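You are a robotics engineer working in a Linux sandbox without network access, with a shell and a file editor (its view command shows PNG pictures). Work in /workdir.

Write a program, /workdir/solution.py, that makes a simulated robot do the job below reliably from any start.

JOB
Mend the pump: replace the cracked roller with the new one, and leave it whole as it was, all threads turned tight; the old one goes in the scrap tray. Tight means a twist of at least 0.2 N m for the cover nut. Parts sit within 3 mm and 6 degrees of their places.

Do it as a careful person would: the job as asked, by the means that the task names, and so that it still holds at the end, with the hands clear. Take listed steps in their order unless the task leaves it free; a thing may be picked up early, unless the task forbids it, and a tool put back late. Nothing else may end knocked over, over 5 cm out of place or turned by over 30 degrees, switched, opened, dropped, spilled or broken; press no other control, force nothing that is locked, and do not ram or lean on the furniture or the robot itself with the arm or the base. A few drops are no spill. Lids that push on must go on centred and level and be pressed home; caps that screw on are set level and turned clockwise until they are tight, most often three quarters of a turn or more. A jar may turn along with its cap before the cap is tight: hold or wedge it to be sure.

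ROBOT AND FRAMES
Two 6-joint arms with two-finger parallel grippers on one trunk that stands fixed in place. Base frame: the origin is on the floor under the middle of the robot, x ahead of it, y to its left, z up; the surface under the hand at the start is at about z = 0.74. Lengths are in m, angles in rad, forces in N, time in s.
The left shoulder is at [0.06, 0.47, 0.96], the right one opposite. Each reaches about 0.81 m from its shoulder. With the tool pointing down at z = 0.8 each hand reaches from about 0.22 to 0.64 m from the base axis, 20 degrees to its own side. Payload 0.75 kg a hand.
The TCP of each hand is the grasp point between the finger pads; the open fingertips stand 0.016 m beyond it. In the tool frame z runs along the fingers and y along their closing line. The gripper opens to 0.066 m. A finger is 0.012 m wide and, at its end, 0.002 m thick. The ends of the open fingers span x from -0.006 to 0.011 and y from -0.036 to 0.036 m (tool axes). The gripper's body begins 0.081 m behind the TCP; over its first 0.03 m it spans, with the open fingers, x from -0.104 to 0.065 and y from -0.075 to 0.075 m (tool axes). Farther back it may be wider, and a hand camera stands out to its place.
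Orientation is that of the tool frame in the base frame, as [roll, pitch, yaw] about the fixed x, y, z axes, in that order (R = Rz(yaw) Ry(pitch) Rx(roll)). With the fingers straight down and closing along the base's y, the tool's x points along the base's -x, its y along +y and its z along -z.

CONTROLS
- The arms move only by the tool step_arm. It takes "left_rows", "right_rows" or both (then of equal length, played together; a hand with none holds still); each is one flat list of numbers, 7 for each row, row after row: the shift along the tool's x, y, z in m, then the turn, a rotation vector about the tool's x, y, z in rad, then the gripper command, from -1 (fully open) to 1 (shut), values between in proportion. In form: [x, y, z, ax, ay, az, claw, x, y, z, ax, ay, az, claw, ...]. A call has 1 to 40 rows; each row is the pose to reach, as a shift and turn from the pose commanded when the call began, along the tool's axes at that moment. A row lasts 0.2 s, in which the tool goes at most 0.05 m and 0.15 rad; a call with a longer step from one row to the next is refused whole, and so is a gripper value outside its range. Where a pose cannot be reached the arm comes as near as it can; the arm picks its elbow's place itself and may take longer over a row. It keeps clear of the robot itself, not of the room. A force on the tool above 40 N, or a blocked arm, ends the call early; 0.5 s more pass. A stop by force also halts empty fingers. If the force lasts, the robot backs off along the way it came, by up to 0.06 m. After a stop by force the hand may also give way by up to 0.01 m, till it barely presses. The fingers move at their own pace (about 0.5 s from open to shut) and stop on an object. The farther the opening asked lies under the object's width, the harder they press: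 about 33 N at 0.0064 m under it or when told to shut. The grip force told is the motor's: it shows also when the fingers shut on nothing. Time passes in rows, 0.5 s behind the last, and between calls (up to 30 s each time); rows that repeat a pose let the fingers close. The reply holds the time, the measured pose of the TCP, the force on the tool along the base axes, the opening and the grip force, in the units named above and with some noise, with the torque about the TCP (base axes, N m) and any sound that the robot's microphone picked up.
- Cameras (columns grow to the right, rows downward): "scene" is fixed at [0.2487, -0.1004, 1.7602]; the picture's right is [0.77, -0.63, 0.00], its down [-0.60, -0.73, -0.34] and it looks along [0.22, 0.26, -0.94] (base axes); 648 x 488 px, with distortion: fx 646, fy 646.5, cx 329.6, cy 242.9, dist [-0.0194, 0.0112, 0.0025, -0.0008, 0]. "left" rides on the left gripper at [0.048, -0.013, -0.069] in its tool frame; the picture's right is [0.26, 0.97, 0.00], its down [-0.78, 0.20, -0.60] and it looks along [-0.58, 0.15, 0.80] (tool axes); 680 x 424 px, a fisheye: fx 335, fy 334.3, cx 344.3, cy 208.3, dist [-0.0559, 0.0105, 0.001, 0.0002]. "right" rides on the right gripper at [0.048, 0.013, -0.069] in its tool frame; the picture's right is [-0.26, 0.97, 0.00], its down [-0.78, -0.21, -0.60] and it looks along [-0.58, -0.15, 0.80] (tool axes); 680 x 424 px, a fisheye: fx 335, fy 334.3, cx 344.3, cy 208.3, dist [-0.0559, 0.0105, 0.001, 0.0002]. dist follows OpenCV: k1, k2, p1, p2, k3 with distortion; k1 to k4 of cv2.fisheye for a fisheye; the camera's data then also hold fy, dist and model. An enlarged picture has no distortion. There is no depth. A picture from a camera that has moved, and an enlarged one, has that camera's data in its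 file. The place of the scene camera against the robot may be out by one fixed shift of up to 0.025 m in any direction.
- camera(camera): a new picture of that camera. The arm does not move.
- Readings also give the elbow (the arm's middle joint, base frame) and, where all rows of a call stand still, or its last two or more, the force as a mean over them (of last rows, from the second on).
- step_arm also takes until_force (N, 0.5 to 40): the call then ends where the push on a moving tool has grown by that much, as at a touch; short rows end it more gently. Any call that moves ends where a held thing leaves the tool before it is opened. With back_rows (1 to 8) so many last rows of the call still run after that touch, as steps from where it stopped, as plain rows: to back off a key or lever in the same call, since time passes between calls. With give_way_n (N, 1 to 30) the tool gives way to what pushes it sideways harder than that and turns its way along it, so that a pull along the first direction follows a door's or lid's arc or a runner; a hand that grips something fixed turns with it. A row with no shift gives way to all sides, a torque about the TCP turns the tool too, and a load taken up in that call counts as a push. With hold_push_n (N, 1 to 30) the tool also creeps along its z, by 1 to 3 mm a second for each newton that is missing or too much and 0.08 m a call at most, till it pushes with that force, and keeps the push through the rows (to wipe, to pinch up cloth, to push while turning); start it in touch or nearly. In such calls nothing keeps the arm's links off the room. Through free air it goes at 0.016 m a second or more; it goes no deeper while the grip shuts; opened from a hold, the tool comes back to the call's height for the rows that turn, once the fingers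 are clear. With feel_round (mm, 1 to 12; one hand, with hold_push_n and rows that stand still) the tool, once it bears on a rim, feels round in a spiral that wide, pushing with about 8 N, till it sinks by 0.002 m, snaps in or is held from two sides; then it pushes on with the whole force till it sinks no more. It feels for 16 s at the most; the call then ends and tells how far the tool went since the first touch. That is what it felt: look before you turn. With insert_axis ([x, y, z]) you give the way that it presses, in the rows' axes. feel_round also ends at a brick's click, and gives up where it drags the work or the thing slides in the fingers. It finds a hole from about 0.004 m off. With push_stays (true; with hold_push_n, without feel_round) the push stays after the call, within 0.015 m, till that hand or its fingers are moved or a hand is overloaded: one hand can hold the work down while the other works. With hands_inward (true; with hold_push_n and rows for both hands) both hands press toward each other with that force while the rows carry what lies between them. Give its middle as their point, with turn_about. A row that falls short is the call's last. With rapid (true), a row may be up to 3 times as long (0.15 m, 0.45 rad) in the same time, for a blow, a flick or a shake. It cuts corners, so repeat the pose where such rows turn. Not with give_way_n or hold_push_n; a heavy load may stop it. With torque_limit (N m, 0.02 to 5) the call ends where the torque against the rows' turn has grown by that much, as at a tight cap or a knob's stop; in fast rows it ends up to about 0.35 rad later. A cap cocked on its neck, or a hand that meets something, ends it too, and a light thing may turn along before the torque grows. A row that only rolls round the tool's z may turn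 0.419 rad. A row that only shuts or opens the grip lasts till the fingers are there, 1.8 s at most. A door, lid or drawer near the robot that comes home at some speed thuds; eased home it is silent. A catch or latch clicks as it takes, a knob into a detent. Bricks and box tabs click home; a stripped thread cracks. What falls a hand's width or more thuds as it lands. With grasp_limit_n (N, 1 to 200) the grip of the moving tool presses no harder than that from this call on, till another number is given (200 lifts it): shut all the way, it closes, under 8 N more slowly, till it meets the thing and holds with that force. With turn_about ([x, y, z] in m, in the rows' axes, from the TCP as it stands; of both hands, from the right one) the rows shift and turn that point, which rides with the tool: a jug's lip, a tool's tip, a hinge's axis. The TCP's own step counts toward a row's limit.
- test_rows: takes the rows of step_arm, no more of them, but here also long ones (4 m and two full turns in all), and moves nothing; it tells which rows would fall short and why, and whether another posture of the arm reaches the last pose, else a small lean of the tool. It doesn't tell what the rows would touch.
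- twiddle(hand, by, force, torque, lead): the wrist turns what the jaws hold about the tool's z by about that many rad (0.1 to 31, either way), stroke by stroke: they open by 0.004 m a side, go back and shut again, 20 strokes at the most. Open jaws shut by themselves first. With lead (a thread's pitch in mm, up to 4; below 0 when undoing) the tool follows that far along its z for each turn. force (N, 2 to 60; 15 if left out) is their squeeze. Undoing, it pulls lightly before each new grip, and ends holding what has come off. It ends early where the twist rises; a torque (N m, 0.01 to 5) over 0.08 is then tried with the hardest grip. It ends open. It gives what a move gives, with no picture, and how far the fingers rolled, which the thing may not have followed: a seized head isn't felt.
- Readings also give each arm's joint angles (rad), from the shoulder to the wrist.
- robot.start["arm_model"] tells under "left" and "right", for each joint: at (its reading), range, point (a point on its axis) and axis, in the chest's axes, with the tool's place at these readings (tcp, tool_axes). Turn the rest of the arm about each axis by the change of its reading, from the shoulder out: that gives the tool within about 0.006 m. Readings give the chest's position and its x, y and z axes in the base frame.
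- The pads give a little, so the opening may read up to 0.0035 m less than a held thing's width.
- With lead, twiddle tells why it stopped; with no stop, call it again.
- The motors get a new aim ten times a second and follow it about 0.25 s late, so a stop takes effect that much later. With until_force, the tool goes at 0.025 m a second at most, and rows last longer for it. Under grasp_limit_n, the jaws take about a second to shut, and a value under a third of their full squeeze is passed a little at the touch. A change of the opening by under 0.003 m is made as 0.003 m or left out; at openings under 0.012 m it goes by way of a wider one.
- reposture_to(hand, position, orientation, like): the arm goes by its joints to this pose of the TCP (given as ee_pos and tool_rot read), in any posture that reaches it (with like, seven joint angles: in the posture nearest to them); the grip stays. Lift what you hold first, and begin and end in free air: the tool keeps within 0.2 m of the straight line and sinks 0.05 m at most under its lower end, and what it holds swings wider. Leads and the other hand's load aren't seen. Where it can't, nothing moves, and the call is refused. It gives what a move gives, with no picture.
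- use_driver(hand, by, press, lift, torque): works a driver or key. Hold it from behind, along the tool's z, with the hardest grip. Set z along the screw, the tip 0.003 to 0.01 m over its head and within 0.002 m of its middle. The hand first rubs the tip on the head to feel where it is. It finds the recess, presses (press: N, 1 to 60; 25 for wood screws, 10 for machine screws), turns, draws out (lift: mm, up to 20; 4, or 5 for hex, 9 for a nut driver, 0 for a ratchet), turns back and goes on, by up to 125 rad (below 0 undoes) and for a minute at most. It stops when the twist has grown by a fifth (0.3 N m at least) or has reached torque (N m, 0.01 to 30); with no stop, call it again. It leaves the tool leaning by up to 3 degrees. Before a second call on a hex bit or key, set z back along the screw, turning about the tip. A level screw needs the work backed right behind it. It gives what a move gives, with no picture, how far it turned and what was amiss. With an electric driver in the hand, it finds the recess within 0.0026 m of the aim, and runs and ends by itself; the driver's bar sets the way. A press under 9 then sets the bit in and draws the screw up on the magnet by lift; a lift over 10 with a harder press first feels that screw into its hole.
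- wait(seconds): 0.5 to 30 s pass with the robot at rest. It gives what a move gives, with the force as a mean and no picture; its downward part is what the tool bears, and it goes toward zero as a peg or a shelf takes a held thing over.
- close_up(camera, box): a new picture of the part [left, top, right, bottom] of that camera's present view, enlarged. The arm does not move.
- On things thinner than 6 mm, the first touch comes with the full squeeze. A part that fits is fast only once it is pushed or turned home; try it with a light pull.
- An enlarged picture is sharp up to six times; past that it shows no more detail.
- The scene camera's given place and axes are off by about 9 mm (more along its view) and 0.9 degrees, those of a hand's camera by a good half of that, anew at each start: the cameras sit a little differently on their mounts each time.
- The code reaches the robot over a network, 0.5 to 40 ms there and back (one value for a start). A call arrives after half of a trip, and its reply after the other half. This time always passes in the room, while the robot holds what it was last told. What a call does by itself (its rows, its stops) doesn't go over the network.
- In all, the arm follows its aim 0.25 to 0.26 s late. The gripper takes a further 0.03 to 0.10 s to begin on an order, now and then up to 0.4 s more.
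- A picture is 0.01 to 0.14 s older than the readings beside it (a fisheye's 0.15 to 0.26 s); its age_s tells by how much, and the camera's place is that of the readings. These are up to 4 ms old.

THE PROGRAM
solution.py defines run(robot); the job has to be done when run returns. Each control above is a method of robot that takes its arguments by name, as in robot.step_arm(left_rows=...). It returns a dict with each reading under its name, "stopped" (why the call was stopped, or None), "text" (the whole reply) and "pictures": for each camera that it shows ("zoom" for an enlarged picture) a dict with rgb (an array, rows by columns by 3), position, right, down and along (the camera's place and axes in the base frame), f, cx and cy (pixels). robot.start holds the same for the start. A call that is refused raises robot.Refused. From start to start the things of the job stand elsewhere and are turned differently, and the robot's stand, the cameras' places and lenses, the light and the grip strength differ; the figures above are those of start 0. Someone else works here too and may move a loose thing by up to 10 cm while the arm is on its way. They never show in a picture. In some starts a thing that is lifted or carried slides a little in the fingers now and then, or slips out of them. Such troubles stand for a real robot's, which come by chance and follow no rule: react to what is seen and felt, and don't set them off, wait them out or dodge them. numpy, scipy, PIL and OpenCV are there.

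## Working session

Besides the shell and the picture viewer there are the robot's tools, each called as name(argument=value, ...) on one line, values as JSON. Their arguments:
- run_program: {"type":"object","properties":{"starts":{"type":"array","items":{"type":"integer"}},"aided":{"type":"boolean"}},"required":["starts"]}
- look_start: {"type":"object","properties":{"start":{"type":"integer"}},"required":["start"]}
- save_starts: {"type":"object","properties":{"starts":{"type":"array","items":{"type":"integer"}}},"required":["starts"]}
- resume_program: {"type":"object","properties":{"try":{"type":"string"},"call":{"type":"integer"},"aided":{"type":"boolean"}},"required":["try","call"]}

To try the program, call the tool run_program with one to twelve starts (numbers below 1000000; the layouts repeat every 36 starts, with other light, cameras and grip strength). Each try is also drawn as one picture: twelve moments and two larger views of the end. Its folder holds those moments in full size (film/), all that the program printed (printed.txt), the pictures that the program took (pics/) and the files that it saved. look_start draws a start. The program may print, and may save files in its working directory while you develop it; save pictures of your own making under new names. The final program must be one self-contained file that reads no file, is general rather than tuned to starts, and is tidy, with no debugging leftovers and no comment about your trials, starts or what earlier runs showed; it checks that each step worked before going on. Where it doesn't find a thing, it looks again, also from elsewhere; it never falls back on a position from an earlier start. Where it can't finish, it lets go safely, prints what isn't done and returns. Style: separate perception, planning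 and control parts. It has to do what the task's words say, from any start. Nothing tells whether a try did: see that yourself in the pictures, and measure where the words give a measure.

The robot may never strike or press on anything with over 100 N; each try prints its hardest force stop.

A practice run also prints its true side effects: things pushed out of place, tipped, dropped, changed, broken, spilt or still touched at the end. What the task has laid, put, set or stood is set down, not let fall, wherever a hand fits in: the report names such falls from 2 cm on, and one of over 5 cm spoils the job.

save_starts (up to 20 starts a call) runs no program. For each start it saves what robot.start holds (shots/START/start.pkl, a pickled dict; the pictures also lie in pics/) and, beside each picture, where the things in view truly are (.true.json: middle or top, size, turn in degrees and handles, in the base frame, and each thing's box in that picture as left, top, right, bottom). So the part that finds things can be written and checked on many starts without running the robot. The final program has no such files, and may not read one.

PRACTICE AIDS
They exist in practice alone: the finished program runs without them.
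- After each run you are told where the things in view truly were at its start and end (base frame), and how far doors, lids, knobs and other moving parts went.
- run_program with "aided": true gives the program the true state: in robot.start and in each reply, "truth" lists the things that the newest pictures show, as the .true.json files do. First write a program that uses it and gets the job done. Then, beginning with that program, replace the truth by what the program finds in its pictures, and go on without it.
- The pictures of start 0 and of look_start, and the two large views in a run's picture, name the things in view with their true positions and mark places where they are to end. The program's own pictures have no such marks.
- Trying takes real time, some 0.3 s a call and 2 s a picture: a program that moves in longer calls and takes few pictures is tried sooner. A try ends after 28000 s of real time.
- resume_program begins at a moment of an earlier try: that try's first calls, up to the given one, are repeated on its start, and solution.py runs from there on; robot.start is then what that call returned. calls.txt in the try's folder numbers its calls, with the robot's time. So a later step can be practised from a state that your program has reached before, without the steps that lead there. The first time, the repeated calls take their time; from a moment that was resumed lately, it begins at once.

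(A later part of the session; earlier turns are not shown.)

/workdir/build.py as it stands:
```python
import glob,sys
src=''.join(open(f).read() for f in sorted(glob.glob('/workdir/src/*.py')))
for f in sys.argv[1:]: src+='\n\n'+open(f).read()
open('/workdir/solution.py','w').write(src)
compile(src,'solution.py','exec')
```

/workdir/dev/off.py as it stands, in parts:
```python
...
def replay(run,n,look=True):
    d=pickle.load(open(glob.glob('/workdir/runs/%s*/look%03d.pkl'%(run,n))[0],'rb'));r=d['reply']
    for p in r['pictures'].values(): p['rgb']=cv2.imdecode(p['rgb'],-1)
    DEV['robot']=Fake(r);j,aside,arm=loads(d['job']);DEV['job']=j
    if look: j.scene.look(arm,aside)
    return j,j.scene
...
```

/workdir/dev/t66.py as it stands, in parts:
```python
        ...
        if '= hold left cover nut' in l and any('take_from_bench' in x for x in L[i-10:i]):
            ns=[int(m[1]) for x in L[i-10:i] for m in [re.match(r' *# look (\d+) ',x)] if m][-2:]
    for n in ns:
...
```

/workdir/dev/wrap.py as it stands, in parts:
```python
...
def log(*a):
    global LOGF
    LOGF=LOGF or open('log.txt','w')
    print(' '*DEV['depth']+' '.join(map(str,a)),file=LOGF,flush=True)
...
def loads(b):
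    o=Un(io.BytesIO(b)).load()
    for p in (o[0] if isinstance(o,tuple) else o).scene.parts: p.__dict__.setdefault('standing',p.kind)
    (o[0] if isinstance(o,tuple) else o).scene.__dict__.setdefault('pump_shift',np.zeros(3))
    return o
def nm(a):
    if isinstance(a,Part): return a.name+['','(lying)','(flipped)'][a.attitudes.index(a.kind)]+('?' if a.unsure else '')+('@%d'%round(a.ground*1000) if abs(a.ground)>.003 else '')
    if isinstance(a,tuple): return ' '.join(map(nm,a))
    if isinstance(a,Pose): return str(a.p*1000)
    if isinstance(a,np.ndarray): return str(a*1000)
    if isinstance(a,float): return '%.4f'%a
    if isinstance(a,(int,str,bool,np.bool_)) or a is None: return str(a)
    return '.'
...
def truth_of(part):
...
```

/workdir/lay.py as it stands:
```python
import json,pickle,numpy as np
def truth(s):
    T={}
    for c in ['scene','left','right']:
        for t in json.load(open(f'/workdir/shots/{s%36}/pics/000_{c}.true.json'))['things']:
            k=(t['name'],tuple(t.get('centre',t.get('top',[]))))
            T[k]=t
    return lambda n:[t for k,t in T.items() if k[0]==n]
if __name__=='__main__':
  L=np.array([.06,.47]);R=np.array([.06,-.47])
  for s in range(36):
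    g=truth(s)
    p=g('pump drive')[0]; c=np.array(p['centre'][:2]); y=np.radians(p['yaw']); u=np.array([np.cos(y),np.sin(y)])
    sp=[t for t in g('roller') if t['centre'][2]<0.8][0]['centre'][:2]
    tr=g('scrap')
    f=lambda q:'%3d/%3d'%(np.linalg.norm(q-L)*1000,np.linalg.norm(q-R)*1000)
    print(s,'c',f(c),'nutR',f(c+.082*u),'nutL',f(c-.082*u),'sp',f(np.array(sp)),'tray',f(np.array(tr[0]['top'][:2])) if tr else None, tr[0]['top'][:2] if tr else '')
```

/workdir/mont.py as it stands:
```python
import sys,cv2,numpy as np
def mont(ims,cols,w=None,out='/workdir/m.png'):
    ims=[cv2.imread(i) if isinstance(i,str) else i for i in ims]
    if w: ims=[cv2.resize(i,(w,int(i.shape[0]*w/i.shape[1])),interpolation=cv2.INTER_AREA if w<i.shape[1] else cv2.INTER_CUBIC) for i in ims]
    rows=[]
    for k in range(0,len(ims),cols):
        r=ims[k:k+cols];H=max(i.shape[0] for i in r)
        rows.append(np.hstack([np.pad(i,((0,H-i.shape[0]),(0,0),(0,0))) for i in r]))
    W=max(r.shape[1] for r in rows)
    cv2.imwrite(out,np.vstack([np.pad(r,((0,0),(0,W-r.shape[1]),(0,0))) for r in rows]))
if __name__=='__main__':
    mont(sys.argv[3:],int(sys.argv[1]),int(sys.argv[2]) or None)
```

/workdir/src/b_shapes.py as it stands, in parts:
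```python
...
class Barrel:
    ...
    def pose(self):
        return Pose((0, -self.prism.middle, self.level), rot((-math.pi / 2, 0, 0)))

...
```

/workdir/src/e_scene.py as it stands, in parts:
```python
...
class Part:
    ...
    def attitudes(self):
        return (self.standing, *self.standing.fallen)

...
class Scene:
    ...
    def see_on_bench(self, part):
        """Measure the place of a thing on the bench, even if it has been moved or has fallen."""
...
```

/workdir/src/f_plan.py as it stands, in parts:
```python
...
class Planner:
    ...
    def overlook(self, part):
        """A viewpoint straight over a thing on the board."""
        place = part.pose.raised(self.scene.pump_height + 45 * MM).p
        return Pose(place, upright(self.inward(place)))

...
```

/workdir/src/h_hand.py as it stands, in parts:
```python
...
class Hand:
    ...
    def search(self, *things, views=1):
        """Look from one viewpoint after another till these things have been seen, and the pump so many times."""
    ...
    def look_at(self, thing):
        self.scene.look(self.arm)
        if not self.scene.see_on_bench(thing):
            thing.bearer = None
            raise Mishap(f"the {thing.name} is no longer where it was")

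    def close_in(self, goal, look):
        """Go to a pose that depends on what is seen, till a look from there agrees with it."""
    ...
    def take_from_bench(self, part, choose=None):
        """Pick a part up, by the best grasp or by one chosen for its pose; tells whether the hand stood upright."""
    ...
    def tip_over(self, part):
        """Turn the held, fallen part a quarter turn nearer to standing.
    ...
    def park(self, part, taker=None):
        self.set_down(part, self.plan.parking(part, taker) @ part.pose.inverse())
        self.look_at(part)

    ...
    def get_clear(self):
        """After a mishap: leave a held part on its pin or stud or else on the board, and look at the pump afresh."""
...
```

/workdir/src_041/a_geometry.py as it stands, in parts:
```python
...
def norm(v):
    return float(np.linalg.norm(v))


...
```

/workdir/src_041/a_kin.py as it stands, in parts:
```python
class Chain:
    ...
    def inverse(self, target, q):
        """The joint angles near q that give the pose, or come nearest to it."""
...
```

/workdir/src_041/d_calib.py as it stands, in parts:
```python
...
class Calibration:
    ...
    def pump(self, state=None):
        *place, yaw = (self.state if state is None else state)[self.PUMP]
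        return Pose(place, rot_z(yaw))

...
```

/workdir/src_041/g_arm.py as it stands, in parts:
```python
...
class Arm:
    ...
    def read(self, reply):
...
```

```bash
cd /workdir && cat src/i_job.py dev/wrap.py dev/off.py dev/x_drop.py dev/x.py dev/inj.py
```

```text
# ============================================================================ the job

ATTEMPTS = 6


class Job:
    """The steps of the repair. Each goes by the state of the scene, so it can be tried again."""

    def __init__(self, robot):
        start = robot.start
        chest = Pose(start["chest position"], np.array(start["chest axes"]).T)
        calibration = Calibration({side: Chain(start["arm_model"][side], chest) for side in ("left", "right")})
        self.scene = Scene(robot, calibration)
        self.left, self.right = (Hand(Arm(robot, side, calibration), self.scene) for side in ("left", "right"))
        self.hand = self.left

    def steps(self):
        scene = self.scene
        near, far = scene.nuts
        return [("find the pump, the new roller and the scrap tray", self.survey),
                ("bring the pump within reach", partial(self.move_pump, self.left.plan.tow)),
                *((f"take off the {part.name}", partial(self.remove, part))
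                  for part in (far, near, scene.cover, scene.cap, scene.plate)),
                ("take out the cracked roller", self.take_out_roller),
                *((f"fit the {part.name}", partial(self.install, part))
                  for part in (scene.spare, scene.plate, scene.cap, scene.cover)),
                (f"put on the {near.name}", partial(self.put_on, near)),
                (f"screw on the {far.name}", partial(self.screw_on, far)),
                ("leave the pump near its place", partial(self.move_pump, self.left.plan.tow_back)),
                (f"tighten the {near.name}", partial(self.screw_on, near)),
                ("put the cracked roller in the scrap tray", self.scrap)]

    def use(self, hand):
        """Work with this hand from now on; the other one gets out of the way."""
        if hand is not self.hand:
            self.hand.rest()
            self.hand = hand
        return hand

    def survey(self):
        self.right.rest()
        self.left.search(self.scene.spare, self.scene.tray, views=3)

    def move_pump(self, plan):
        for _ in range(3):
            tow = plan()
            if tow:
                self.left.tow_pump(*tow)

    def remove(self, part):
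        if part.bearer == PUMP:
            if part.kind is NUT:
                self.left.unscrew(part)
            self.left.take_from_pump(part)
            self.left.park(part)

    def find_cracked_roller(self):
        hand, scene = self.left, self.scene
        for heading in (270, 180, 225):
            hand.close_in(lambda: scene.pump @ Pose(spot(0, 0, 185).p, upright(heading * DEG)), hand.look_at_pump)
            if scene.see_rollers():
                return
        raise Mishap("no roller looks cracked")

    def take_out_roller(self):
        """The cracked roller goes straight on to the tray; after a mishap it waits till the board is clear."""
        roller = self.scene.cracked
        if not roller.seat:
            self.find_cracked_roller()
        if roller.bearer == PUMP:
            self.left.take_from_pump(roller)
            self.scrap()

    def scrap(self):
        """Take the cracked roller to the tray; where the left hand cannot reach that, by way of the right."""
        roller = self.scene.cracked
        if roller.bearer == BENCH and self.left.plan.grasp(roller, roller.pose):
            self.left.take_from_bench(roller)
        if roller.bearer is self.left.arm and not self.left.plan.scrap_pose(roller):
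            self.left.park(roller, self.right.plan)
        if roller.bearer == BENCH:
            self.use(self.right).search(roller, views=2)
            self.right.take_from_bench(roller)
        if roller.bearer is self.hand.arm:
            self.deliver(roller)
        self.use(self.left)

    def deliver(self, roller):
        hand, tray = self.hand, self.scene.tray

        def goal():
            tool = hand.plan.scrap_pose(roller)
            if not tool:
                raise Mishap("the scrap tray is out of reach")
            return tool

        hand.travel(hand.plan.within_reach(goal().raised(90 * MM)))
        hand.look_at(tray)
        hand.set_down(roller, goal())
        roller.bearer = None
        hand.look_at(tray)
        if not self.scene.see_scrap():
            raise Mishap("the cracked roller does not show in the tray")

    def fetch(self, part):
        """Get a part into the hand, the right way up and with the hand upright over it."""
        if part.bearer == PUMP:
            return self.left.take_from_pump(part)
        for _ in range(6):
            if not self.left.take_from_bench(part):
                self.left.park(part)
            elif part.fallen:
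                self.left.tip_over(part)
            else:
                return None
        raise Mishap(f"there is no good hold on the {part.name}")

    def install(self, part):
        self.fetch(part)
        self.left.put_in_pump(part, push=(12 if part.kind is CAP else 6) * MM)
        self.left.check_home(part)

    def put_on(self, nut):
        if nut.bearer == PUMP:
            self.left.over_seat(nut)
        else:
            self.fetch(nut)
            self.left.put_in_pump(nut, above_seat=THREAD)
        self.left.run_down(nut)

    def screw_on(self, nut):
        self.put_on(nut)
        self.left.tighten(nut)
        self.left.check_home(nut)

    def recover(self):
        """Get clear after a mishap and find what has been lost."""
        self.hand.get_clear()
        self.use(self.left)
        for part in self.scene.parts[::-1]:
            if part.lost:
                self.left.find(part)

    def give_up(self):
        """Free the hand: what it holds goes on the board or, with no room there, into the pump."""
        try:
            self.hand.get_clear()
        except Mishap:
            held = self.scene.held_by(self.hand.arm)
            if held:
                self.hand.put_in_pump(held)

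    def attempt(self, step):
        """Try a step some times; gives the reason why it failed, or None."""
        reason = None
        for _ in range(ATTEMPTS):
            try:
                if reason:
                    self.recover()
                return step()
            except (Mishap, self.scene.robot.Refused) as mishap:
                reason = str(mishap)
        return reason

    def run(self):
        steps = self.steps()
        for number, (name, step) in enumerate(steps):
            reason = self.attempt(step)
            if reason:
                print(f"Could not {name}: {reason}. Not done: {'; '.join(name for name, _ in steps[number:])}.")
                self.attempt(self.give_up)
                break
        else:
            print("The pump is mended and closed, and the cracked roller is in the scrap tray.")
        self.attempt(self.hand.rest)


def run(robot):
    Job(robot).run()
import pickle,time,traceback,io,os
np.set_printoptions(precision=1,suppress=True,linewidth=200)
LOGF=None;DEV=dict(job=None,n=0,truth=None,depth=0,sends=[])
def log(*a):
    global LOGF
    LOGF=LOGF or open('log.txt','w')
    print(' '*DEV['depth']+' '.join(map(str,a)),file=LOGF,flush=True)
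KINDS={k:v for k,v in list(globals().items()) if isinstance(v,Kind)}
KINDS.update({k+n:f for k,v in KINDS.items() for n,f in zip(('.lying','.flipped'),v.fallen)})
CLASSES={k:v for k,v in list(globals().items()) if isinstance(v,type) and v.__module__==Pose.__module__}
class Pk(pickle.Pickler):
    def persistent_id(s,o):
        if o is DEV.get('robot'): return 'robot'
        if isinstance(o,View): return 'none'
        if isinstance(o,dict) and 'text' in o and 'time_s' in o: return 'reply'
        if isinstance(o,Kind): return [k for k,v in KINDS.items() if v is o][0]
        if isinstance(o,type) and CLASSES.get(o.__name__) is o: return o.__name__
class Un(pickle.Unpickler):
    def persistent_load(s,k): return {'robot':DEV.get('robot'),'none':None,'reply':{'time_s':0}}.get(k) if k in('robot','none','reply') else KINDS.get(k) or globals()[k]
def _red(s,o):
    if CLASSES.get(type(o).__name__) is type(o) and not isinstance(o,(Kind,View)):
        import copyreg
        return copyreg._reconstructor,(type(o),object,None),o.__dict__
    return NotImplemented
Pk.reducer_override=_red
def dumps(o):
    b=io.BytesIO();Pk(b).dump(o);return b.getvalue()
def loads(b):
    o=Un(io.BytesIO(b)).load()
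    for p in (o[0] if isinstance(o,tuple) else o).scene.parts: p.__dict__.setdefault('standing',p.kind)
    (o[0] if isinstance(o,tuple) else o).scene.__dict__.setdefault('pump_shift',np.zeros(3))
    return o
def nm(a):
    if isinstance(a,Part): return a.name+['','(lying)','(flipped)'][a.attitudes.index(a.kind)]+('?' if a.unsure else '')+('@%d'%round(a.ground*1000) if abs(a.ground)>.003 else '')
    if isinstance(a,tuple): return ' '.join(map(nm,a))
    if isinstance(a,Pose): return str(a.p*1000)
    if isinstance(a,np.ndarray): return str(a*1000)
    if isinstance(a,float): return '%.4f'%a
    if isinstance(a,(int,str,bool,np.bool_)) or a is None: return str(a)
    return '.'
def now(): return max(h.arm.reply['time_s'] for h in (DEV['job'].left,DEV['job'].right))
def true_pump():
    p=[a for a in DEV['truth'] or [] if a['name']=='pump drive']
    if p: DEV['tp']=Pose(p[0]['centre'][:2]+[.75],rot_z(p[0]['yaw']*DEG))
    return DEV.get('tp')
def truth_of(part):
    sc=DEV['job'].scene
    if not DEV['truth'] or not true_pump() or part.bearer is None or not sc.pump or isinstance(part.bearer,Part): return ''
    n={'cover':'pump cover','new roller':'roller'}.get(part.name,'cover nut' if part.kind is NUT else part.name)
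    c=[a for a in DEV['truth'] if a['name']==n and 'centre' in a]
    if not c: return ''
    e=sc.pump.inverse()@sc.pose_of(part);T=DEV['tp'].inverse()
    a=min(c,key=lambda a:norm(T(a['centre'])-e.p));p=T(a['centre'])-UP*a['size'][2]/2
    return 'TRUE %s y%d t%d | est %s y%d t%.1f'%((p*1000).round(0),wrap(a['yaw']*DEG-DEV['tp'].yaw)/DEG,a['tilt'],e.p*1000,e.yaw/DEG,angle_between(e.axis,UP)/DEG)
def traced(cls,names,result=False):
    for n in names.split():
        def make(f,n):
            def g(s,*a,**k):
                if not result: log('>',n,*map(nm,a),'t=%.0f'%now())
                DEV['depth']+=1;t=time.process_time()
                try: r=f(s,*a,**k)
                finally: DEV['depth']-=1
                if result: log('=',n,*map(nm,a),'->',nm(r),*(['cpu %.1f'%(time.process_time()-t)] if time.process_time()-t>2 else []),*([truth_of(a[0])] if a and isinstance(a[0],Part) else []))
                return r
            return g
        setattr(cls,n,make(getattr(cls,n),n))
_fit=fit_body
def fit_body(body,*a,**k):
    f=_fit(body,*a,**k);DEV.setdefault('fits',[]).append(f);return f
def fitinfo(f,change=True): return '%.2f/%d'%(f.share,f.count)+(' d%s %s'%(f.change[:3]*1000,f.change[3:]/DEG) if change else '')
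_fp=Scene.fit_part
def _fit_part(s,*a):
    DEV['fits']=[];r=_fp(s,*a);log('. fit',a[0].name,[k for k,v in KINDS.items() if v.solids is a[1][0].solids][0],fitinfo(max(DEV['fits'],key=lambda f:f.count)));return r
Scene.fit_part=_fit_part
_look=Scene.look
def _l(s,arm,aside=None):
    DEV['n']+=1;DEV['fits']=[];before=dumps((DEV['job'],aside,arm))
    rob=s.robot;got={}
    class Tap:
        def camera(_,camera): got.update(rob.camera(camera=camera));DEV['truth']=got.get('truth',DEV['truth']);return got
    s.robot=Tap()
    try: r=_look(s,arm,aside)
    finally: s.robot=rob
    if DEV['n']==1: log(list(got))
    pic=dict(got['pictures'][arm.side]);pic['rgb']=cv2.imencode('.png',np.asarray(pic['rgb'],np.uint8))[1]
    if DEV.get('record',True): pickle.dump(dict(job=before,reply={**arm.reply,'truth':DEV['truth'],'pictures':{arm.side:pic}}),open('look%03d.pkl'%DEV['n'],'wb'))
    log('# look',DEV['n'],r,len(DEV['fits']),*[fitinfo(max(DEV['fits'],key=lambda f:f.count))] if DEV['fits'] else []);return r
Scene.look=_l
_send=Arm.send
def _s(s,aims,*a,**k):
    try: return _send(s,aims,*a,**k)
    finally:
        r=s.reply;DEV['sends'].append((s.side,r['time_s'],s.aim,s.q,s.force,s.torque,0*s.ways,s.ways,s.opening));DEV['truth']=r.get('truth',DEV['truth'])
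        if r['stopped'] or r.get('heard') or 'out of reach' in r['text']: log('! t=%.1f'%r['time_s'],r['stopped'],r.get('heard'),'out of reach' in r['text'],'w %.1f'%(s.opening*1000),'F',s.force)
Arm.send=_s
_settle=Arm.settle
def _st(s,T,*a,**k):
    t=s.reply['time_s']
    try: return _settle(s,T,*a,**k)
    finally:
        d=difference(s.pose,T)
        if norm(d[:2])>k.get('within',.6*MM) or DEV.get('all'): log('~ settle %.0fs'%(s.reply['time_s']-t),d[:3]*1000,d[3:]/DEG)
Arm.settle=_st
_move=Arm.move
def _mv(s,T,step=.03,rest=2,free=True):
    _move(s,T,step,rest,free)
    if step<=.003: log('v off',(s.pose.p-T.p)*1000,'z %.1f'%((s.pose.p[2]-DEV['job'].scene.pump.p[2])*1000),'F',s.force,'w %.1f'%(s.opening*1000))
Arm.move=_mv
_sk=Arm.sink
def _sink(s,d):
    a=s.pose;_sk(s,d);log('v sink %.1f'%(d*1000),(s.pose.p-a.p)*1000,'z %.1f'%((s.pose.p[2]-DEV['job'].scene.pump.p[2])*1000),'F',s.force)
Arm.sink=_sink
_dr=Arm.drag
def _drag(s,d):
    a=s.pose;n=len(DEV['sends']);_dr(s,d);log('v drag',d*1000,(s.pose.p-a.p)*1000,'steps',len(DEV['sends'])-n,'F',[int(norm(x[4])) for x in DEV['sends'][n:]],'tilt %.1f'%(angle_between(s.pose.axis,a.axis)/DEG))
Arm.drag=_drag
_tw=Hand.twist_after
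def _twist(s,t):
    r=_tw(s,t);DEV.setdefault('tw',[]).append(r);return r
Hand.twist_after=_twist
_wr=Hand.wring
def _wring(s,idle):
    DEV['tw']=[];r=_wr(s,idle);log('twists idle %.3f'%idle,' '.join('%d'%(100*(t-idle)) for t in DEV['tw']));return r
Hand.wring=_wring
traced(Hand,'search take_from_pump take_from_bench set_down park put_in_pump unscrew run_down tighten tow_pump draw_off tip_over find get_clear')
traced(Hand,'wring nut_height offset_from_seat hold lower',True)
traced(Scene,'see_on_bench see_in_hand see_rollers see_scrap',True)
traced(Planner,'parking tow tow_back scrap_pose turning_place',True)
_sm=Scene.see_mount
def _m(s,arm,e):
    r=_sm(s,arm,e);log('mount %.2f'%r[0]);return r
Scene.see_mount=_m
_steps=Job.steps
def _stp(s):
    def mk(i,name,f):
        def g():
            open('step%02d.pkl'%i,'wb').write(dumps(s)) if not os.path.exists('step%02d.pkl'%i) else 0
            log('STEP',i,name,'t=%.1f'%now())
            try: return f()
            except Exception as e: log('MISHAP',repr(e),'t=%.0f'%now());raise
        return name,g
    return [mk(i,*x) for i,x in enumerate(_steps(s))][DEV.get('first',0):DEV.get('last',99)]
Job.steps=_stp
def run(robot):
    DEV['robot']=robot;DEV['truth']=robot.start.get('truth')
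    try:
        if DEV.get('resume'):
            job=loads(open('/workdir/runs/%s/step%02d.pkl'%(DEV['resume'],DEV['first']),'rb').read())
            for h in (job.left,job.right): h.arm.read(robot.start)
        else: job=Job(robot)
        DEV['job']=job;job.run();log('END t=%.0f'%now())
    except Exception: log(traceback.format_exc());print('CRASH')
    pickle.dump(DEV['sends'],open('sends.pkl','wb'))
import glob,pickle,sys,os
for _f in sorted(glob.glob('/workdir/src/*.py'))+['/workdir/dev/viz.py','/workdir/dev/wrap.py']:
    exec(compile(open(_f).read(),_f,'exec'))
from lay import truth
LOGF=sys.stdout;DEV['record']=False
class Fake:
    Refused=KeyError
    def __init__(s,reply): s.start=s.reply=reply
    def camera(s,camera): return s.reply
def at_start(s):
    st=pickle.load(open(f'/workdir/shots/{s}/start.pkl','rb'));DEV['robot']=Fake(st);j=DEV['job']=Job(DEV['robot']);return j,st
def replay(run,n,look=True):
    d=pickle.load(open(glob.glob('/workdir/runs/%s*/look%03d.pkl'%(run,n))[0],'rb'));r=d['reply']
    for p in r['pictures'].values(): p['rgb']=cv2.imdecode(p['rgb'],-1)
    DEV['robot']=Fake(r);j,aside,arm=loads(d['job']);DEV['job']=j
    if look: j.scene.look(arm,aside)
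    return j,j.scene
def show(sc,scale=1,crop=None):
    H=sc.hiders();return overlay(sc.view,H[1:],H[:1],scale,crop)
def run(robot):
    DEV['robot']=robot;DEV['truth']=robot.start.get('truth');DEV['record']=False
    job=DEV['job']=loads(open('/workdir/runs/037_start114/step08.pkl','rb').read())
    for h in (job.left,job.right): h.arm.read(robot.start)
    sc,h=job.scene,job.left;arm=h.arm;rng=np.random.default_rng(SEED);out=open('drops.txt','w')
    parts=[sc.plate,sc.cap,sc.cover,*sc.nuts,sc.spare]
    for part in [parts[i] for i in rng.permutation(6)]:
        n={'cover':'pump cover','new roller':'roller'}.get(part.name,'cover nut' if part.kind is NUT else part.name)
        for k in range(4):
            try:
                h.take_from_bench(part)
                seat=h.plan.seated(part)
                T=h.plan.within_reach(seat.raised(sc.pump_height+22*MM-part.seat.p[2])@part.pose.inverse())
                poses=h.plan.route(T);arm.move(poses[0],rest=0);path=arm.line(T,.03);cut=rng.integers(0,len(path))
                at=sc.pump.inverse()(sc.calibration.tool('left',path[cut]).p)*1000
                aims=arm.against_friction(path)+[path[-1]]*8
                arm.send(aims,[SHUT]*cut+[(part.kind.width+8)*MM]*(len(aims)-cut),may_stop=True)
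                part.bearer=None;arm.set_grip(.05,5);h.rest()
                tr=robot.camera(camera='scene')['truth'];DEV['truth']=tr;P=true_pump().inverse()
                c=[a for a in tr if a['name']==n and 'centre' in a]
                known=[P.inverse()(sc.pump.inverse()(sc.pose_of(p).p)) for p in sc.parts if p.bearer in (PUMP,BENCH) and p.kind is part.kind]+(DEV.get('old',[]) if part.kind is NUT else [])
                c=[a for a in c if all(norm((np.array(a['centre'])-q)[:2])>.012 for q in known)]
                print(part.name,'from',at,'->',[((P(a['centre'])*1000).round(0),np.round(a['centre'],3).tolist(),a['tilt']) for a in c],file=out,flush=True)
                if len(c)!=1: break
                a=c[0];foot=P(a['centre'])-UP*a['size'][2]/2
                if a['tilt']>3 or abs(foot[2])>.002: DEV['old']=[np.array(a['centre'])] if part.kind is NUT else DEV.get('old',[]);break
                sc.put(part,BENCH,sc.pump@Pose(foot,rot_z(a['yaw']*DEG-DEV['tp'].yaw)))
            except Exception as e:
                print(part.name,'ERR',repr(e),file=out,flush=True);arm.set_grip(.05,5);part.bearer=None;h.rest();break
SEED=2
# fault injection: drop named parts once, right after they have been lifted
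DROPS=DEV.setdefault('drops',{})
def inject(cls,name):
    f=getattr(cls,name)
    def g(s,part,*a,**k):
        r=f(s,part,*a,**k)
        how=DROPS.pop((name,part.name),None)
        if how:
            height,lean=how;T=s.arm.pose.raised(height*MM);s.arm.move(T,.02)
            if lean: s.arm.move(T.turned(T.R[:,1]*lean*DEG,T(PADS)),.02)
            log('INJECT drop',part.name);s.arm.set_grip(.05,8);s.arm.move(s.plan.within_reach(s.arm.pose.raised(.05)),.02);raise Mishap('injected drop')
        return r
    setattr(cls,name,g)
inject(Hand,'take_from_bench');inject(Hand,'take_from_pump')
```

```bash
cd /workdir/dev && cat t13.py; echo ------; cat t41.py; echo ------; cat t17.py; echo -----; cat viz.py; ls ../runs | tail -40
```

```text
exec(open('/workdir/dev/off.py').read())
LOGF=open('/dev/null','w')
for s in range(36):
    j,st=at_start(s);sc=j.scene;arm=j.left.arm;g=truth(s);p=st['pictures']['left']
    m,f=fit_mount([View(p,arm.read_pose.inverse()@camera_pose(p))],.066);sc.calibration.mounts['left']=m
    t0=time.time();ok=sc.look(arm);fi=sorted(round(f.share*100) for f in DEV['fits'])[::-1][:7]
    if not ok: print(s,'NO PUMP',fi);continue
    t=g('pump drive')[0];TP=Pose(t['centre'][:2]+[.75],rot_z(t['yaw']*DEG));out=[]
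    for part,tr in ((sc.spare,[t for t in g('roller') if t['centre'][2]<0.8]),(sc.tray,g('scrap tray'))):
        r=sc.see_on_bench(part);out.append((part.name[:5],fitinfo(DEV['fits'][-1],False),(sc.pump.inverse()(part.pose.p)-TP.inverse()(tr[0]['centre']))[:2]*1000 if r and tr else r))
    print(s,fi,(sc.pump.p-TP.p)*1000,*out,'%.1fs'%(time.time()-t0))
------
import off,sys
from off import *
off.LOGF=open('/dev/null','w')
for d in sorted(glob.glob('/workdir/runs/02[56]_*')):
    run=os.path.basename(d)
    txt=open(d+'/log.txt').read().split('STEP 1')[0];n=txt.count('# look');out=[]
    for k in range(1,n+1):
        j,sc=replay(run,k)
        if not sc.pump: continue
        for p in (sc.spare,sc.tray): p.bearer=p.pose=None
        for p in (sc.spare,sc.tray):
            f=sc.fit_anywhere(p)
            if f: out.append('%d%s:%d/%d(%d,%d)'%(k,p.name[0],f.share*100,f.count,*sc.pump.inverse()(f.pose.p)[:2]*1000))
    print(run[9:],*sorted(out,key=lambda s:s[1]))
------
exec(open('/workdir/dev/off.py').read())
LOGF=open('/dev/null','w');ims=[]
def tp(t): return Pose(t.get('centre',t.get('top'))[:2]+[.75],rot_z(t['yaw']*DEG))
for s in map(int,sys.argv[1:]) if sys.argv[1:] else range(36):
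    j,st=at_start(s);sc=j.scene;arm=j.left.arm;g=truth(s);P=j.left.plan;t0=time.time()
    sc.pump=tp(g('pump drive')[0]);sc.calibration.doubt_pump(0,0,sc.pump)
    sc.put(sc.spare,BENCH,tp([t for t in g('roller') if t['centre'][2]<0.8][0]));sc.put(sc.tray,BENCH,tp((g('scrap') or g('scrap tray'))[0]))
    B=tp(g('blue kit board')[0]) if g('blue kit board') else None
    if B is None:
        v=View(st['pictures']['scene']);fl=Chart(v,.75,[]).layer('board',0);sc.floor=fl;bd=sc.board()
    else:
        l=B.inverse()(np.dstack([GRID,GRID[...,:1]*0]));bd=(abs(l[...,0])<.297)&(abs(l[...,1])<.157)
    pts=np.column_stack([GRID.reshape(-1,2),np.full(GRID.size//2,.75)])
    if os.environ.get('SEED'):
        rng=np.random.default_rng(s+100*int(os.environ['SEED']));edt=ndimage.distance_transform_edt(bd)*CELL
        for th in [sc.spare] if rng.random()<.7 else [sc.tray]:
            for _ in range(200):
                q=th.pose.shifted((*rng.uniform(-.07,.07,2),0));sk=q(th.kind.prisms[0].skin()*(MM,MM,0))
                if at_cells(edt,sk).min()>.01 and clearance(sk,P.obstacles(th)).min()>.02: th.pose=q;break
    sc.floor=np.where(bd&(clearance(pts,P.obstacles()).reshape(bd.shape)>.012),1.,-1.)
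    out=[s];p0=sc.pump
    for _ in range(3):
        d=P.tow()
        if d: sc.pump=towed(sc.pump,*d);sc.pump_shift=sc.pump.p-p0.p;out.append('tow %s %d -> %d mm %d deg'%(d[0].name[:5],norm(d[1])*1000,norm(sc.pump.p-p0.p)*1000,(sc.pump.yaw-p0.yaw)/DEG))
    out.append("lean %.1f"%(angle_between(P.seat_grip(sc.nuts[1]).axis,-UP)/DEG))
    def hold(p,h=j.left,T=None):
        T=T or h.plan.seat_grip(p);h.arm.q=wrap(h.arm.joints_for(T));sc.put(p,h.arm,sc.pose_of(p))
    far=0
    try:
        for p in (*sc.nuts[::-1],sc.cover,sc.cap,sc.plate):
            if not P.reaches(P.seat_grip(p),.01): out.append('UNREACH '+p.name)
            hold(p);sc.put(p,BENCH,P.parking(p));far=max(far,norm(p.pose.p[:2]-(.06,.47)))
        sc.cracked.seat=spot(0,-25,82);sc.cracked.fitted();sc.parts+=[Part('r',ROLLER,spot(*q,82)).fitted() for q in PINS[1:]];hold(sc.cracked)
        T=P.scrap_pose(sc.cracked)
        if T: out.append('L%d'%(angle_between(T.axis,-UP)/DEG))
        else:
            q=P.parking(sc.cracked,j.right.plan);out.append('hand%d'%(angle_between(q.axis,UP)/DEG));sc.put(sc.cracked,BENCH,Pose(q.p));T=j.right.plan.grasp(sc.cracked,sc.cracked.pose);out.append('Rg%d'%(angle_between(T.axis,-UP)/DEG));hold(sc.cracked,j.right,T)
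            T=j.right.plan.scrap_pose(sc.cracked);out.append('R%d'%(angle_between(T.axis,-UP)/DEG) if T else 'NO R');sc.put(sc.cracked,BENCH,Pose(q.p))
        T=P.grasp(sc.spare,sc.spare.pose);out.append('spare %d h%d room %d'%(angle_between(T.axis,-UP)/DEG,wrap(T.yaw-P.inward(T.p))/DEG,1000*P.hand_room(T,.033,P.obstacles(sc.spare),sc.board())) if T else 'NO SPARE GRASP')
    except Mishap as e: out.append(str(e))
    print(*out,'far %d'%(far*1000),'%.0fs'%(time.time()-t0))
    im=np.dstack([sc.board()*150+50,bd*0+50,bd*0+50]).astype(np.uint8)
    for b,c in [(b,(255,255,255)) for b in P.obstacles()]: im[clearance(pts,[b]).reshape(bd.shape)<0]=c
    im[np.abs(np.linalg.norm(GRID-(.06,.47),axis=2)-.58)<.002]=(0,0,255)
    im=np.ascontiguousarray(im[30:180,50:300][::-1,::-1]);cv2.putText(im,str(s),(3,14),0,.5,(0,255,0));ims.append(im)
mont(ims,6,250)
-----
import sys;sys.path.insert(0,'/workdir')
from mont import mont
def overlay(view,bodies,others=(),scale=1,crop=None,gamma=1.0,reach=3):
    im=np.ascontiguousarray((255*(view.rgb/255)**gamma).astype(np.uint8)[:,:,::-1])
    x0,y0=0,0
    if crop is not None: x0,y0=crop[:2]; im=im[crop[1]:crop[3],crop[0]:crop[2]]
    im=cv2.resize(im,None,fx=scale,fy=scale,interpolation=cv2.INTER_CUBIC)
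    for b in bodies:
        c=visible_contour(b,[o for o in list(bodies)+list(others) if o is not b],view)
        if len(c)==0: continue
        px,n=image_frame(c,b.pose,view)
        off,tr=find_edges(c,px,n,view,reach)
        for p,o,t in zip(px,off,tr):
            col=(0,255,0) if abs(o)<1 and t>.1 else (0,0,255)
            cv2.circle(im,tuple(int(v*16) for v in (p-(x0,y0)+.5)*scale-.5),14,col,-1,cv2.LINE_AA,4)
    return im
035_start91
036_start44
036_start47
036_start48
036_start50
036_start51
036_start60
036_start62
036_start63
036_start64
036_start65
036_start67
036_start71
037_start114
037_start116
037_start119
037_start120
037_start126
037_start132
037_start134
037_start136
037_start137
037_start143
037_start50
037_start51
038_start51
039_start114
040_start114
041_start147
041_start148
041_start151
041_start153
041_start154
041_start156
041_start157
041_start159
041_start160
041_start161
041_start164
041_start165
```

```bash
cd /workdir/dev && sed -i 's/m,f=fit_mount(\[View(p,arm.read_pose.inverse()@camera_pose(p))\],.066)/f,m=fit_mount(View(p,arm.read_pose.inverse()@camera_pose(p)),.066)/' t13.py && timeout 570 python3 t13.py 2>&1 | cut -c1-200
```

```text
0 [98] [ 1.6 -0.9  4. ] ('new r', '0.16/16', array([-1.8, -0.9])) ('scrap', '0.16/16', False) 1.0s
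1 [98] [1.7 3.2 1. ] ('new r', '0.13/19', array([-1.3,  0.1])) ('scrap', '0.30/60', True) 1.7s
2 [95] [ 0.5 -4.4 -0.4] ('new r', '0.23/26', array([-1., -0.])) ('scrap', '0.23/26', False) 1.0s
3 [96] [-5.9  1.   1.6] ('new r', '0.92/167', array([ 0. , -0.5])) ('scrap', '0.92/167', False) 0.8s
4 [97] [ 1.1  1.1 -0.8] ('new r', '0.16/14', array([-0.4, -0. ])) ('scrap', '0.16/14', False) 1.0s
5 [96] [-0.4 -1.  -3.2] ('new r', '0.24/20', False) ('scrap', '0.79/62', array([4. , 0.7])) 1.0s
6 [96] [-1.7 -0.4 -1.9] ('new r', '0.16/17', array([-1.1, -1.9])) ('scrap', '0.16/17', False) 1.1s
7 [98] [3.8 8.8 0.1] ('new r', '0.25/16', array([-0.7,  1.7])) ('scrap', '0.25/16', False) 1.1s
8 [93] [-3.1 -2.8  1. ] ('new r', '0.47/98', array([-0.6, -0.5])) ('scrap', '0.47/98', False) 1.1s
9 [96] [-7.9 -1.8 -4. ] ('new r', '1.00/22', array([-1.3,  1.6])) ('scrap', '0.63/79', array([1.3, 3.8])) 1.4s
10 [93] [-3.   5.  -1.8] ('new r', '0.83/155', array([ 0.1, -0.5])) ('scrap', '0.83/155', False) 0.9s
11 [97] [-4.3 -3.8 -3.5] ('new r', '0.31/53', array([-2.2,  0.3])) ('scrap', '0.96/141', array([5.8, 5.2])) 1.4s
12 [92] [-20.6  -9.9  -0.5] ('new r', '0.49/52', array([-1.1, -0.2])) ('scrap', '0.49/52', False) 1.1s
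13 [93] [-5.3  0.  -2.3] ('new r', '0.18/27', array([ 0.1, -0. ])) ('scrap', '0.38/76', True) 1.4s
14 [93] [1.4 3.7 6.4] ('new r', '0.26/42', array([-0. ,  0.5])) ('scrap', '0.32/58', array([11.4, -0.5])) 1.2s
15 [97] [-4.5 -4.1 -0.3] ('new r', '0.26/28', array([-1.4, -0.3])) ('scrap', '0.26/28', False) 0.9s
16 [92] [-2.5  2.1 -2.3] ('new r', '0.67/33', False) ('scrap', '0.67/33', False) 0.9s
17 [94] [-3.2 -1.6 -1. ] ('new r', '0.13/20', array([-0.7, -1.3])) ('scrap', '0.97/97', True) 1.2s
18 [99] [-0.3  1.4  0.4] ('new r', '0.34/71', False) ('scrap', '0.34/71', False) 1.3s
19 [94] [-0.5  6.3  0.7] ('new r', '0.62/111', False) ('scrap', '0.62/111', False) 1.0s
20 [94] [ 4.   4.8 -1.2] ('new r', '0.16/18', array([ 0.1, -0.8])) ('scrap', '0.16/18', False) 0.9s
21 [95] [-8.6 -5.5 -5.1] ('new r', '0.54/46', array([ 1.1, -0.9])) ('scrap', '0.54/46', False) 1.0s
22 [96] [2.2 1.6 0.8] ('new r', '0.29/52', array([-0.4, -1.1])) ('scrap', '0.62/53', False) 1.1s
23 [92] [-1.4 13.   4. ] ('new r', '0.32/52', array([-1. ,  0.1])) ('scrap', '0.47/91', array([1.7, 0.3])) 1.5s
24 [95] [-9.6 -7.2 -3.5] ('new r', '0.14/16', False) ('scrap', '0.14/16', False) 0.8s
25 [95] [-2.4  0.2 -3.4] ('new r', '0.74/79', array([-1.2,  0.1])) ('scrap', '0.74/79', False) 1.0s
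26 [97] [-1.6  1.8 -0.9] ('new r', '0.20/35', False) ('scrap', '1.00/198', True) 1.2s
27 [88] [3.9 4.8 4.2] ('new r', '0.14/18', array([-0.6, -1.1])) ('scrap', '0.14/18', False) 0.9s
28 [92] [-0.9  5.6 -5.1] ('new r', '0.35/69', array([1. , 1.5])) ('scrap', '0.35/69', False) 1.2s
29 [94] [ 0.9 -0.1  2.3] ('new r', '0.28/38', array([ 0. , -0.9])) ('scrap', '0.28/38', False) 1.0s
30 NO PUMP [34, 33]
31 [97] [-6.2  2.1  1.3] ('new r', '0.27/27', array([-1.8, -0.1])) ('scrap', '0.27/27', False) 1.0s
32 [94] [ 4.3  7.3 -1.3] ('new r', '0.90/164', array([0.2, 1.1])) ('scrap', '0.29/57', True) 1.4s
33 [97] [-11.6  -2.3  -2.4] ('new r', '0.19/26', array([-1.8,  1.4])) ('scrap', '0.19/26', False) 1.1s
34 [93] [-7.  -0.5 -1.6] ('new r', '0.22/14', array([-0.9, -0.1])) ('scrap', '0.94/76', array([-0.4,  3.3])) 1.0s
35 [94] [-4.9 -1.8 -5.5] ('new r', '0.22/21', array([-1. ,  0.3])) ('scrap', '0.22/21', False) 1.2s
```

```bash
cd /workdir && grep -n "see_on_bench" -B3 runs/041_start147/log.txt | head -40 | cut -c1-200
```

```text
6- # look 1 True 1 0.93/643 d[ 8.5  6.2 -2.8] [1.  1.9 5.5]
7-  . fit new roller 0.45/24 d[-3.1  1.3 -0. ] [-0.  0. -0.]
8-  . fit new roller 0.15/17 d[13.9 33.2  0.7] [ 0. -0.  0.]
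9: = see_on_bench new roller -> False 
10: = see_on_bench scrap tray -> False 
--
14-  . fit new roller 0.14/13 d[16.5 -4.9  0.3] [-0. -0.  0.]
15-  . fit new roller 0.54/85 d[-12.7  -7.9   0.3] [-0.  0. -0.]
16-  . fit new roller 0.54/81 d[-10.   12.6  -0.3] [-0.  0. -0.]
17: = see_on_bench new roller -> True TRUE [-135.  130.    0.] y-126 t0 | est [-135.6  129.8    0. ] y85 t0.0
--
20-  . fit scrap tray 0.97/192 d[-14.3 -26.4  -8. ] [ 0.6 -0.1 35.8]
21-  . fit scrap tray 0.97/192 d[24.6 -5.3 -7.8] [  0.6   0.3 -37.5]
22-  . fit scrap tray 0.97/192 d[ 24.7 -26.4  -8. ] [ 0.6 -0.1 41.5]
23: = see_on_bench scrap tray -> True 
--
74-  v off [ 0.2 -0.4  4.3] z 21.7 F [-2.6  3.9 17.1] w 23.6
75- # look 14 False 2 1.00/19 d[ 2.7 -6.7  0.5] [-0.1 -0.  -0.2]
76-  . fit right cover nut 0.94/90 d[-0.4 -0.5  0.8] [-0.  0. -0.]
77: = see_on_bench right cover nut -> True TRUE [  33. -135.    0.] y-117 t0 | est [  34.  -134.8    1. ] y-44 t0.1
--
123-  v off [0.  0.1 2.7] z 20.7 F [-5.3  2.2  5.1] w 24.2
124- # look 25 False 2 1.00/9 d[-0.3 -0.   0. ] [-0.  0.  0.]
125-  . fit left cover nut 1.00/96 d[-0.5  0.4 -1.1] [-0. -0.  0.]
126: = see_on_bench left cover nut -> True TRUE [-40. 141.   0.] y-20 t0 | est [-41.5 140.2  -1.2] y45 t0.0
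--
142-  v off [-0.5  0.3  4.3] z 83.4 F [-1.5  3.2  6.2] w 13.3
143- # look 28 True 1 0.99/76 d[-0.3 -0.4 -0.4] [ 0.   0.  -0.1]
144-  . fit cover 1.00/126 d[-0.1  0.7  0.1] [0.2 0.1 0.3]
145: = see_on_bench cover -> True TRUE [181. -47.  -0.] y112 t0 | est [180.9 -44.8   0.4] y112 t0.2
--
160-  v off [-0.6 -0.   2.7] z 16.4 F [-4.6  1.7 11.6] w 22.9
161- # look 31 True 1 0.99/94 d[ 0.1 -0.4 -0.6] [-0.   0.  -0.1]
162-  . fit shaft cap 0.97/93 d[-0.5  0.2 -0.7] [0. 0. 0.]
163: = see_on_bench shaft cap -> True TRUE [-145.   48.    0.] y-90 t0 | est [-146.6   46.8   -0.1] y-90 t0.1
--
180-  v off [-0.5  1.1  3.4] z 22.0 F [-6.4  1.3 17.9] w 21.1
181- # look 34 True 2 0.93/65 d[ 2.  -0.8 -0.7] [-0.  0.  0.]
182-  . fit roller plate 1.00/199 d[0.  0.6 0.4] [ 0.  -0.  10.7]
183: = see_on_bench roller plate -> True TRUE [-170.  -22.   -0.] y-45 t0 | est [-170.9  -24.6    0.9] y-46 t0.1
```

```bash
cd /workdir/dev && cat > t70.py <<'E'
# regression of see_on_bench on recorded looks; argv: run glob, unsure flag
import off,sys,re
from off import *
off.LOGF=open('/dev/null','w')
uns=len(sys.argv)>2
for d in sorted(glob.glob('/workdir/runs/'+sys.argv[1])):
    run=os.path.basename(d);n=0;tot=0;bad=[];t0=time.time();cur=None;worst=0;tmax=0
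    for line in open(d+'/log.txt'):
        m=re.search(r'# look (\d+)',line)
        if m: n=int(m[1])
        m=re.search(r'= see_on_bench (.*?) -> (True|False)(?:.*est \[(.*?)\])?',line)
        if m:
            name=m[1].split('(')[0]
            if cur!=n: j,sc=replay(run,n);cur=n
            p=[p for p in sc.parts if p.name==name][0]
            if uns and (not p.kind.fallen or m[2]=='False'): continue
            k0=p.kind;p.unsure=uns;t1=time.time()
            r=sc.see_on_bench(p);tot+=1;tmax=max(tmax,time.time()-t1)
            if str(r)!=m[2]: bad.append((n,name,m[2],r))
            elif p.kind is not k0: bad.append((n,nm(p),'KIND'))
            elif r and m[3]:
                e=norm(np.array(m[3].split(),float)-sc.pump.inverse()(p.pose.p)*1000);worst=max(worst,e)
                if e>1.5: bad.append((n,name,'%.1f'%e))
    print(run,tot,'worst %.1f'%worst,bad,'%.0fs max %.1f'%(time.time()-t0,tmax),flush=True)
E
(timeout 570 python3 t70.py '041_*' > /tmp/a.txt 2>&1 &) ; timeout 570 python3 t70.py '041_*' 1 > /tmp/b.txt 2>&1; sleep 5; cat /tmp/a.txt /tmp/b.txt
```

```text
041_start147 23 worst 0.1 [] 13s max 0.6
041_start148 22 worst 0.2 [] 13s max 0.7
041_start151 24 worst 0.1 [] 14s max 0.7
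041_start153 23 worst 0.2 [] 15s max 0.7
041_start154 23 worst 0.1 [] 16s max 2.0
041_start156 35 worst 0.1 [] 23s max 0.7
041_start157 22 worst 0.2 [] 13s max 0.7
041_start159 32 worst 0.9 [] 16s max 0.7
041_start160 23 worst 0.2 [] 14s max 0.7
041_start161 6 worst 0.1 [] 3s max 0.6
041_start164 26 worst 0.1 [] 16s max 0.7
041_start165 25 worst 0.2 [] 14s max 0.7
041_start147 12 worst 0.1 [(25, 'left cover nut(flipped)?', 'KIND'), (60, 'left cover nut(flipped)?', 'KIND'), (61, 'left cover nut(flipped)?', 'KIND')] 21s max 2.3
041_start148 12 worst 0.1 [(68, 'right cover nut(flipped)?', 'KIND')] 21s max 2.8
041_start151 13 worst 0.1 [] 23s max 3.6
041_start153 12 worst 0.2 [(59, 'left cover nut(flipped)?', 'KIND'), (69, 'right cover nut(flipped)?', 'KIND')] 23s max 1.9
041_start154 12 worst 0.1 [(51, 'shaft cap(flipped)?', 'KIND')] 21s max 3.1
041_start156 19 worst 0.1 [(82, 'left cover nut(flipped)?', 'KIND'), (83, 'left cover nut(flipped)?', 'KIND'), (93, 'right cover nut(flipped)?', 'KIND')] 37s max 3.8
041_start157 13 worst 0.1 [(59, 'left cover nut(flipped)?', 'KIND'), (60, 'left cover nut(flipped)?', 'KIND')] 21s max 1.1
041_start159 19 worst 0.9 [] 25s max 1.3
041_start160 13 worst 0.2 [(53, 'shaft cap(flipped)?', 'KIND'), (64, 'left cover nut(flipped)?', 'KIND'), (72, 'right cover nut(flipped)?', 'KIND'), (73, 'right cover nut(flipped)?', 'KIND')] 20s max 1.6
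041_start161 4 worst 0.1 [(31, 'shaft cap(flipped)?', 'KIND')] 6s max 2.1
041_start164 12 worst 0.1 [(62, 'left cover nut(flipped)?', 'KIND'), (71, 'right cover nut(flipped)?', 'KIND')] 18s max 1.7
041_start165 13 worst 0.1 [(14, 'right cover nut(flipped)?', 'KIND'), (24, 'left cover nut(flipped)?', 'KIND'), (62, 'left cover nut(flipped)?', 'KIND'), (72, 'right cover nut(flipped)?', 'KIND')] 21s max 2.2
```

```bash
cd /workdir && cat runs/039_start114/drops.txt runs/040_start114/drops.txt; ls runs/039_start114 runs/039_start114/pics runs/040_start114/pics | head -60; cat dev/t66.py
```

```text
right cover nut from [ 78.8   3.7 186.9] -> [(array([85., 54., 83.]), [0.394, 0.031, 0.833], 180)]
roller plate from [-130.5   70.   189.7] -> [(array([-156.,   81.,   14.]), [0.446, 0.268, 0.764], 6)]
cover from [-108.9  -15.4  253.7] -> [(array([-294.,  102.,   49.]), [0.481, 0.403, 0.799], 96)]
shaft cap ERR Mishap('stopped in row 4 (left hand): the held thing left the tool; the commanded pose is now the measured one')
new roller from [-13.7 -22.7 231. ] -> [(array([-42., -18., 110.]), [0.336, 0.165, 0.86], 0)]
left cover nut from [ 45.6 -45.3 218.7] -> [(array([ 75., -57.,  83.]), [0.284, 0.052, 0.833], 0)]
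left cover nut from [ 17.1 -33.9 184.9] -> [(array([ 47., -47.,  88.]), [0.297, 0.079, 0.838], 90)]
new roller from [-229.4   21.7  200.6] -> [(array([-243.,   22.,   15.]), [0.396, 0.36, 0.765], 0)]
new roller from [-148.    4.  199.] -> [(array([-178.,    7.,   76.]), [0.375, 0.297, 0.826], 0)]
cover from [-58.9  -6.6 249.1] -> [(array([-256.,  193.,   40.]), [0.568, 0.355, 0.79], 129)]
right cover nut from [ 65.1  17.5 220.1] -> [(array([145.,  61.,  13.]), [0.394, -0.03, 0.763], 90)]
roller plate from [-36.1  20.4 219.9] -> [(array([-79.,  47.,  85.]), [0.404, 0.195, 0.835], 0)]
shaft cap from [ -0.1   0.  214.7] -> [(array([-86., 141.,   8.]), [0.498, 0.192, 0.758], 0)]
shaft cap from [-64.7 107.1 213.8] -> [(array([-85., 132.,   8.]), [0.489, 0.192, 0.758], 0)]
shaft cap ERR Mishap('stopped in row 2 (left hand): the force on the tool passed its limit at 41 N (the readings are from after the stop); the commanded pose is now the measured one')
runs/039_start114:
calls.txt
drops.txt
film
film.png
log.txt
pics
printed.txt
solution.py

runs/039_start114/pics:
288_left.json
288_left.png
293_left.json
293_left.png
301_scene.json
301_scene.png
305_left.json
305_left.png
308_left.json
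308_left.png
315_scene.json
315_scene.png
319_left.json
319_left.png
328_left.json
328_left.png
335_scene.json
335_scene.png
339_left.json
339_left.png
346_left.json
346_left.png
364_left.json
364_left.png
367_left.json
367_left.png
374_scene.json
374_scene.png
378_left.json
378_left.png
387_left.json
387_left.png
395_scene.json
395_scene.png

runs/040_start114/pics:
289_left.json
289_left.png
294_left.json
294_left.png
302_scene.json
302_scene.png
306_left.json
306_left.png
316_left.json
316_left.png
327_scene.json
327_scene.png
331_left.json
import off,re
from off import *
off.LOGF=open('/dev/null','w')
out=[]
for d in sorted(glob.glob('/workdir/runs/041_start*'))[:8]:
    L=open(d+'/log.txt').read().split('\n');ns=[]
    for i,l in enumerate(L):
        if '= hold left cover nut' in l and any('take_from_bench' in x for x in L[i-10:i]):
            ns=[int(m[1]) for x in L[i-10:i] for m in [re.match(r' *# look (\d+) ',x)] if m][-2:]
    for n in ns:
        j,sc=replay(d.split('/')[-1],n);p=sc.nuts[0];sc.see_on_bench(p)
        c=sc.view.project(sc.pose_of(p)((0,0,.01))).astype(int)
        out.append(overlay(sc.view,[Body([*NUT.solids,Rim(3.2,15.3,-1)],sc.pose_of(p))],sc.hiders(p),4,crop=(c[0]-60,c[1]-60,c[0]+60,c[1]+60),gamma=.7))
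cv2.imwrite('/workdir/m.png',np.vstack([np.hstack(out[i:i+4]) for i in range(0,12,4)]))
```

```bash
cd /workdir/dev && cat > x.py <<'E'
def run(robot):
    DEV['robot']=robot;DEV['truth']=robot.start.get('truth')
    job=DEV['job']=loads(open('/workdir/runs/037_start114/step08.pkl','rb').read())
    for h in (job.left,job.right): h.arm.read(robot.start)
    sc,h=job.scene,job.left
    try:
      for part in (sc.cap,sc.nuts[0]):
        try:
            h.take_from_bench(part)
            part.kind=part.attitudes[2]
            for k in range(3):
                h.tip_over(part)
                log('STATE',nm(part),truth_of(part))
                h.close_in(lambda: h.plan.overlook(part), lambda: h.look_at(part))
                log('STATE',nm(part),truth_of(part))
                h.take_from_bench(part)
                if not part.fallen: part.kind=part.attitudes[2]
            h.park(part)
        except Mishap as e:
            log('MISHAP',repr(e));h.get_clear()
    except Exception: log(traceback.format_exc())
E
cd .. && python3 build.py dev/wrap.py dev/x.py && python3 -c "import solution"
```

```text
(no output)
```

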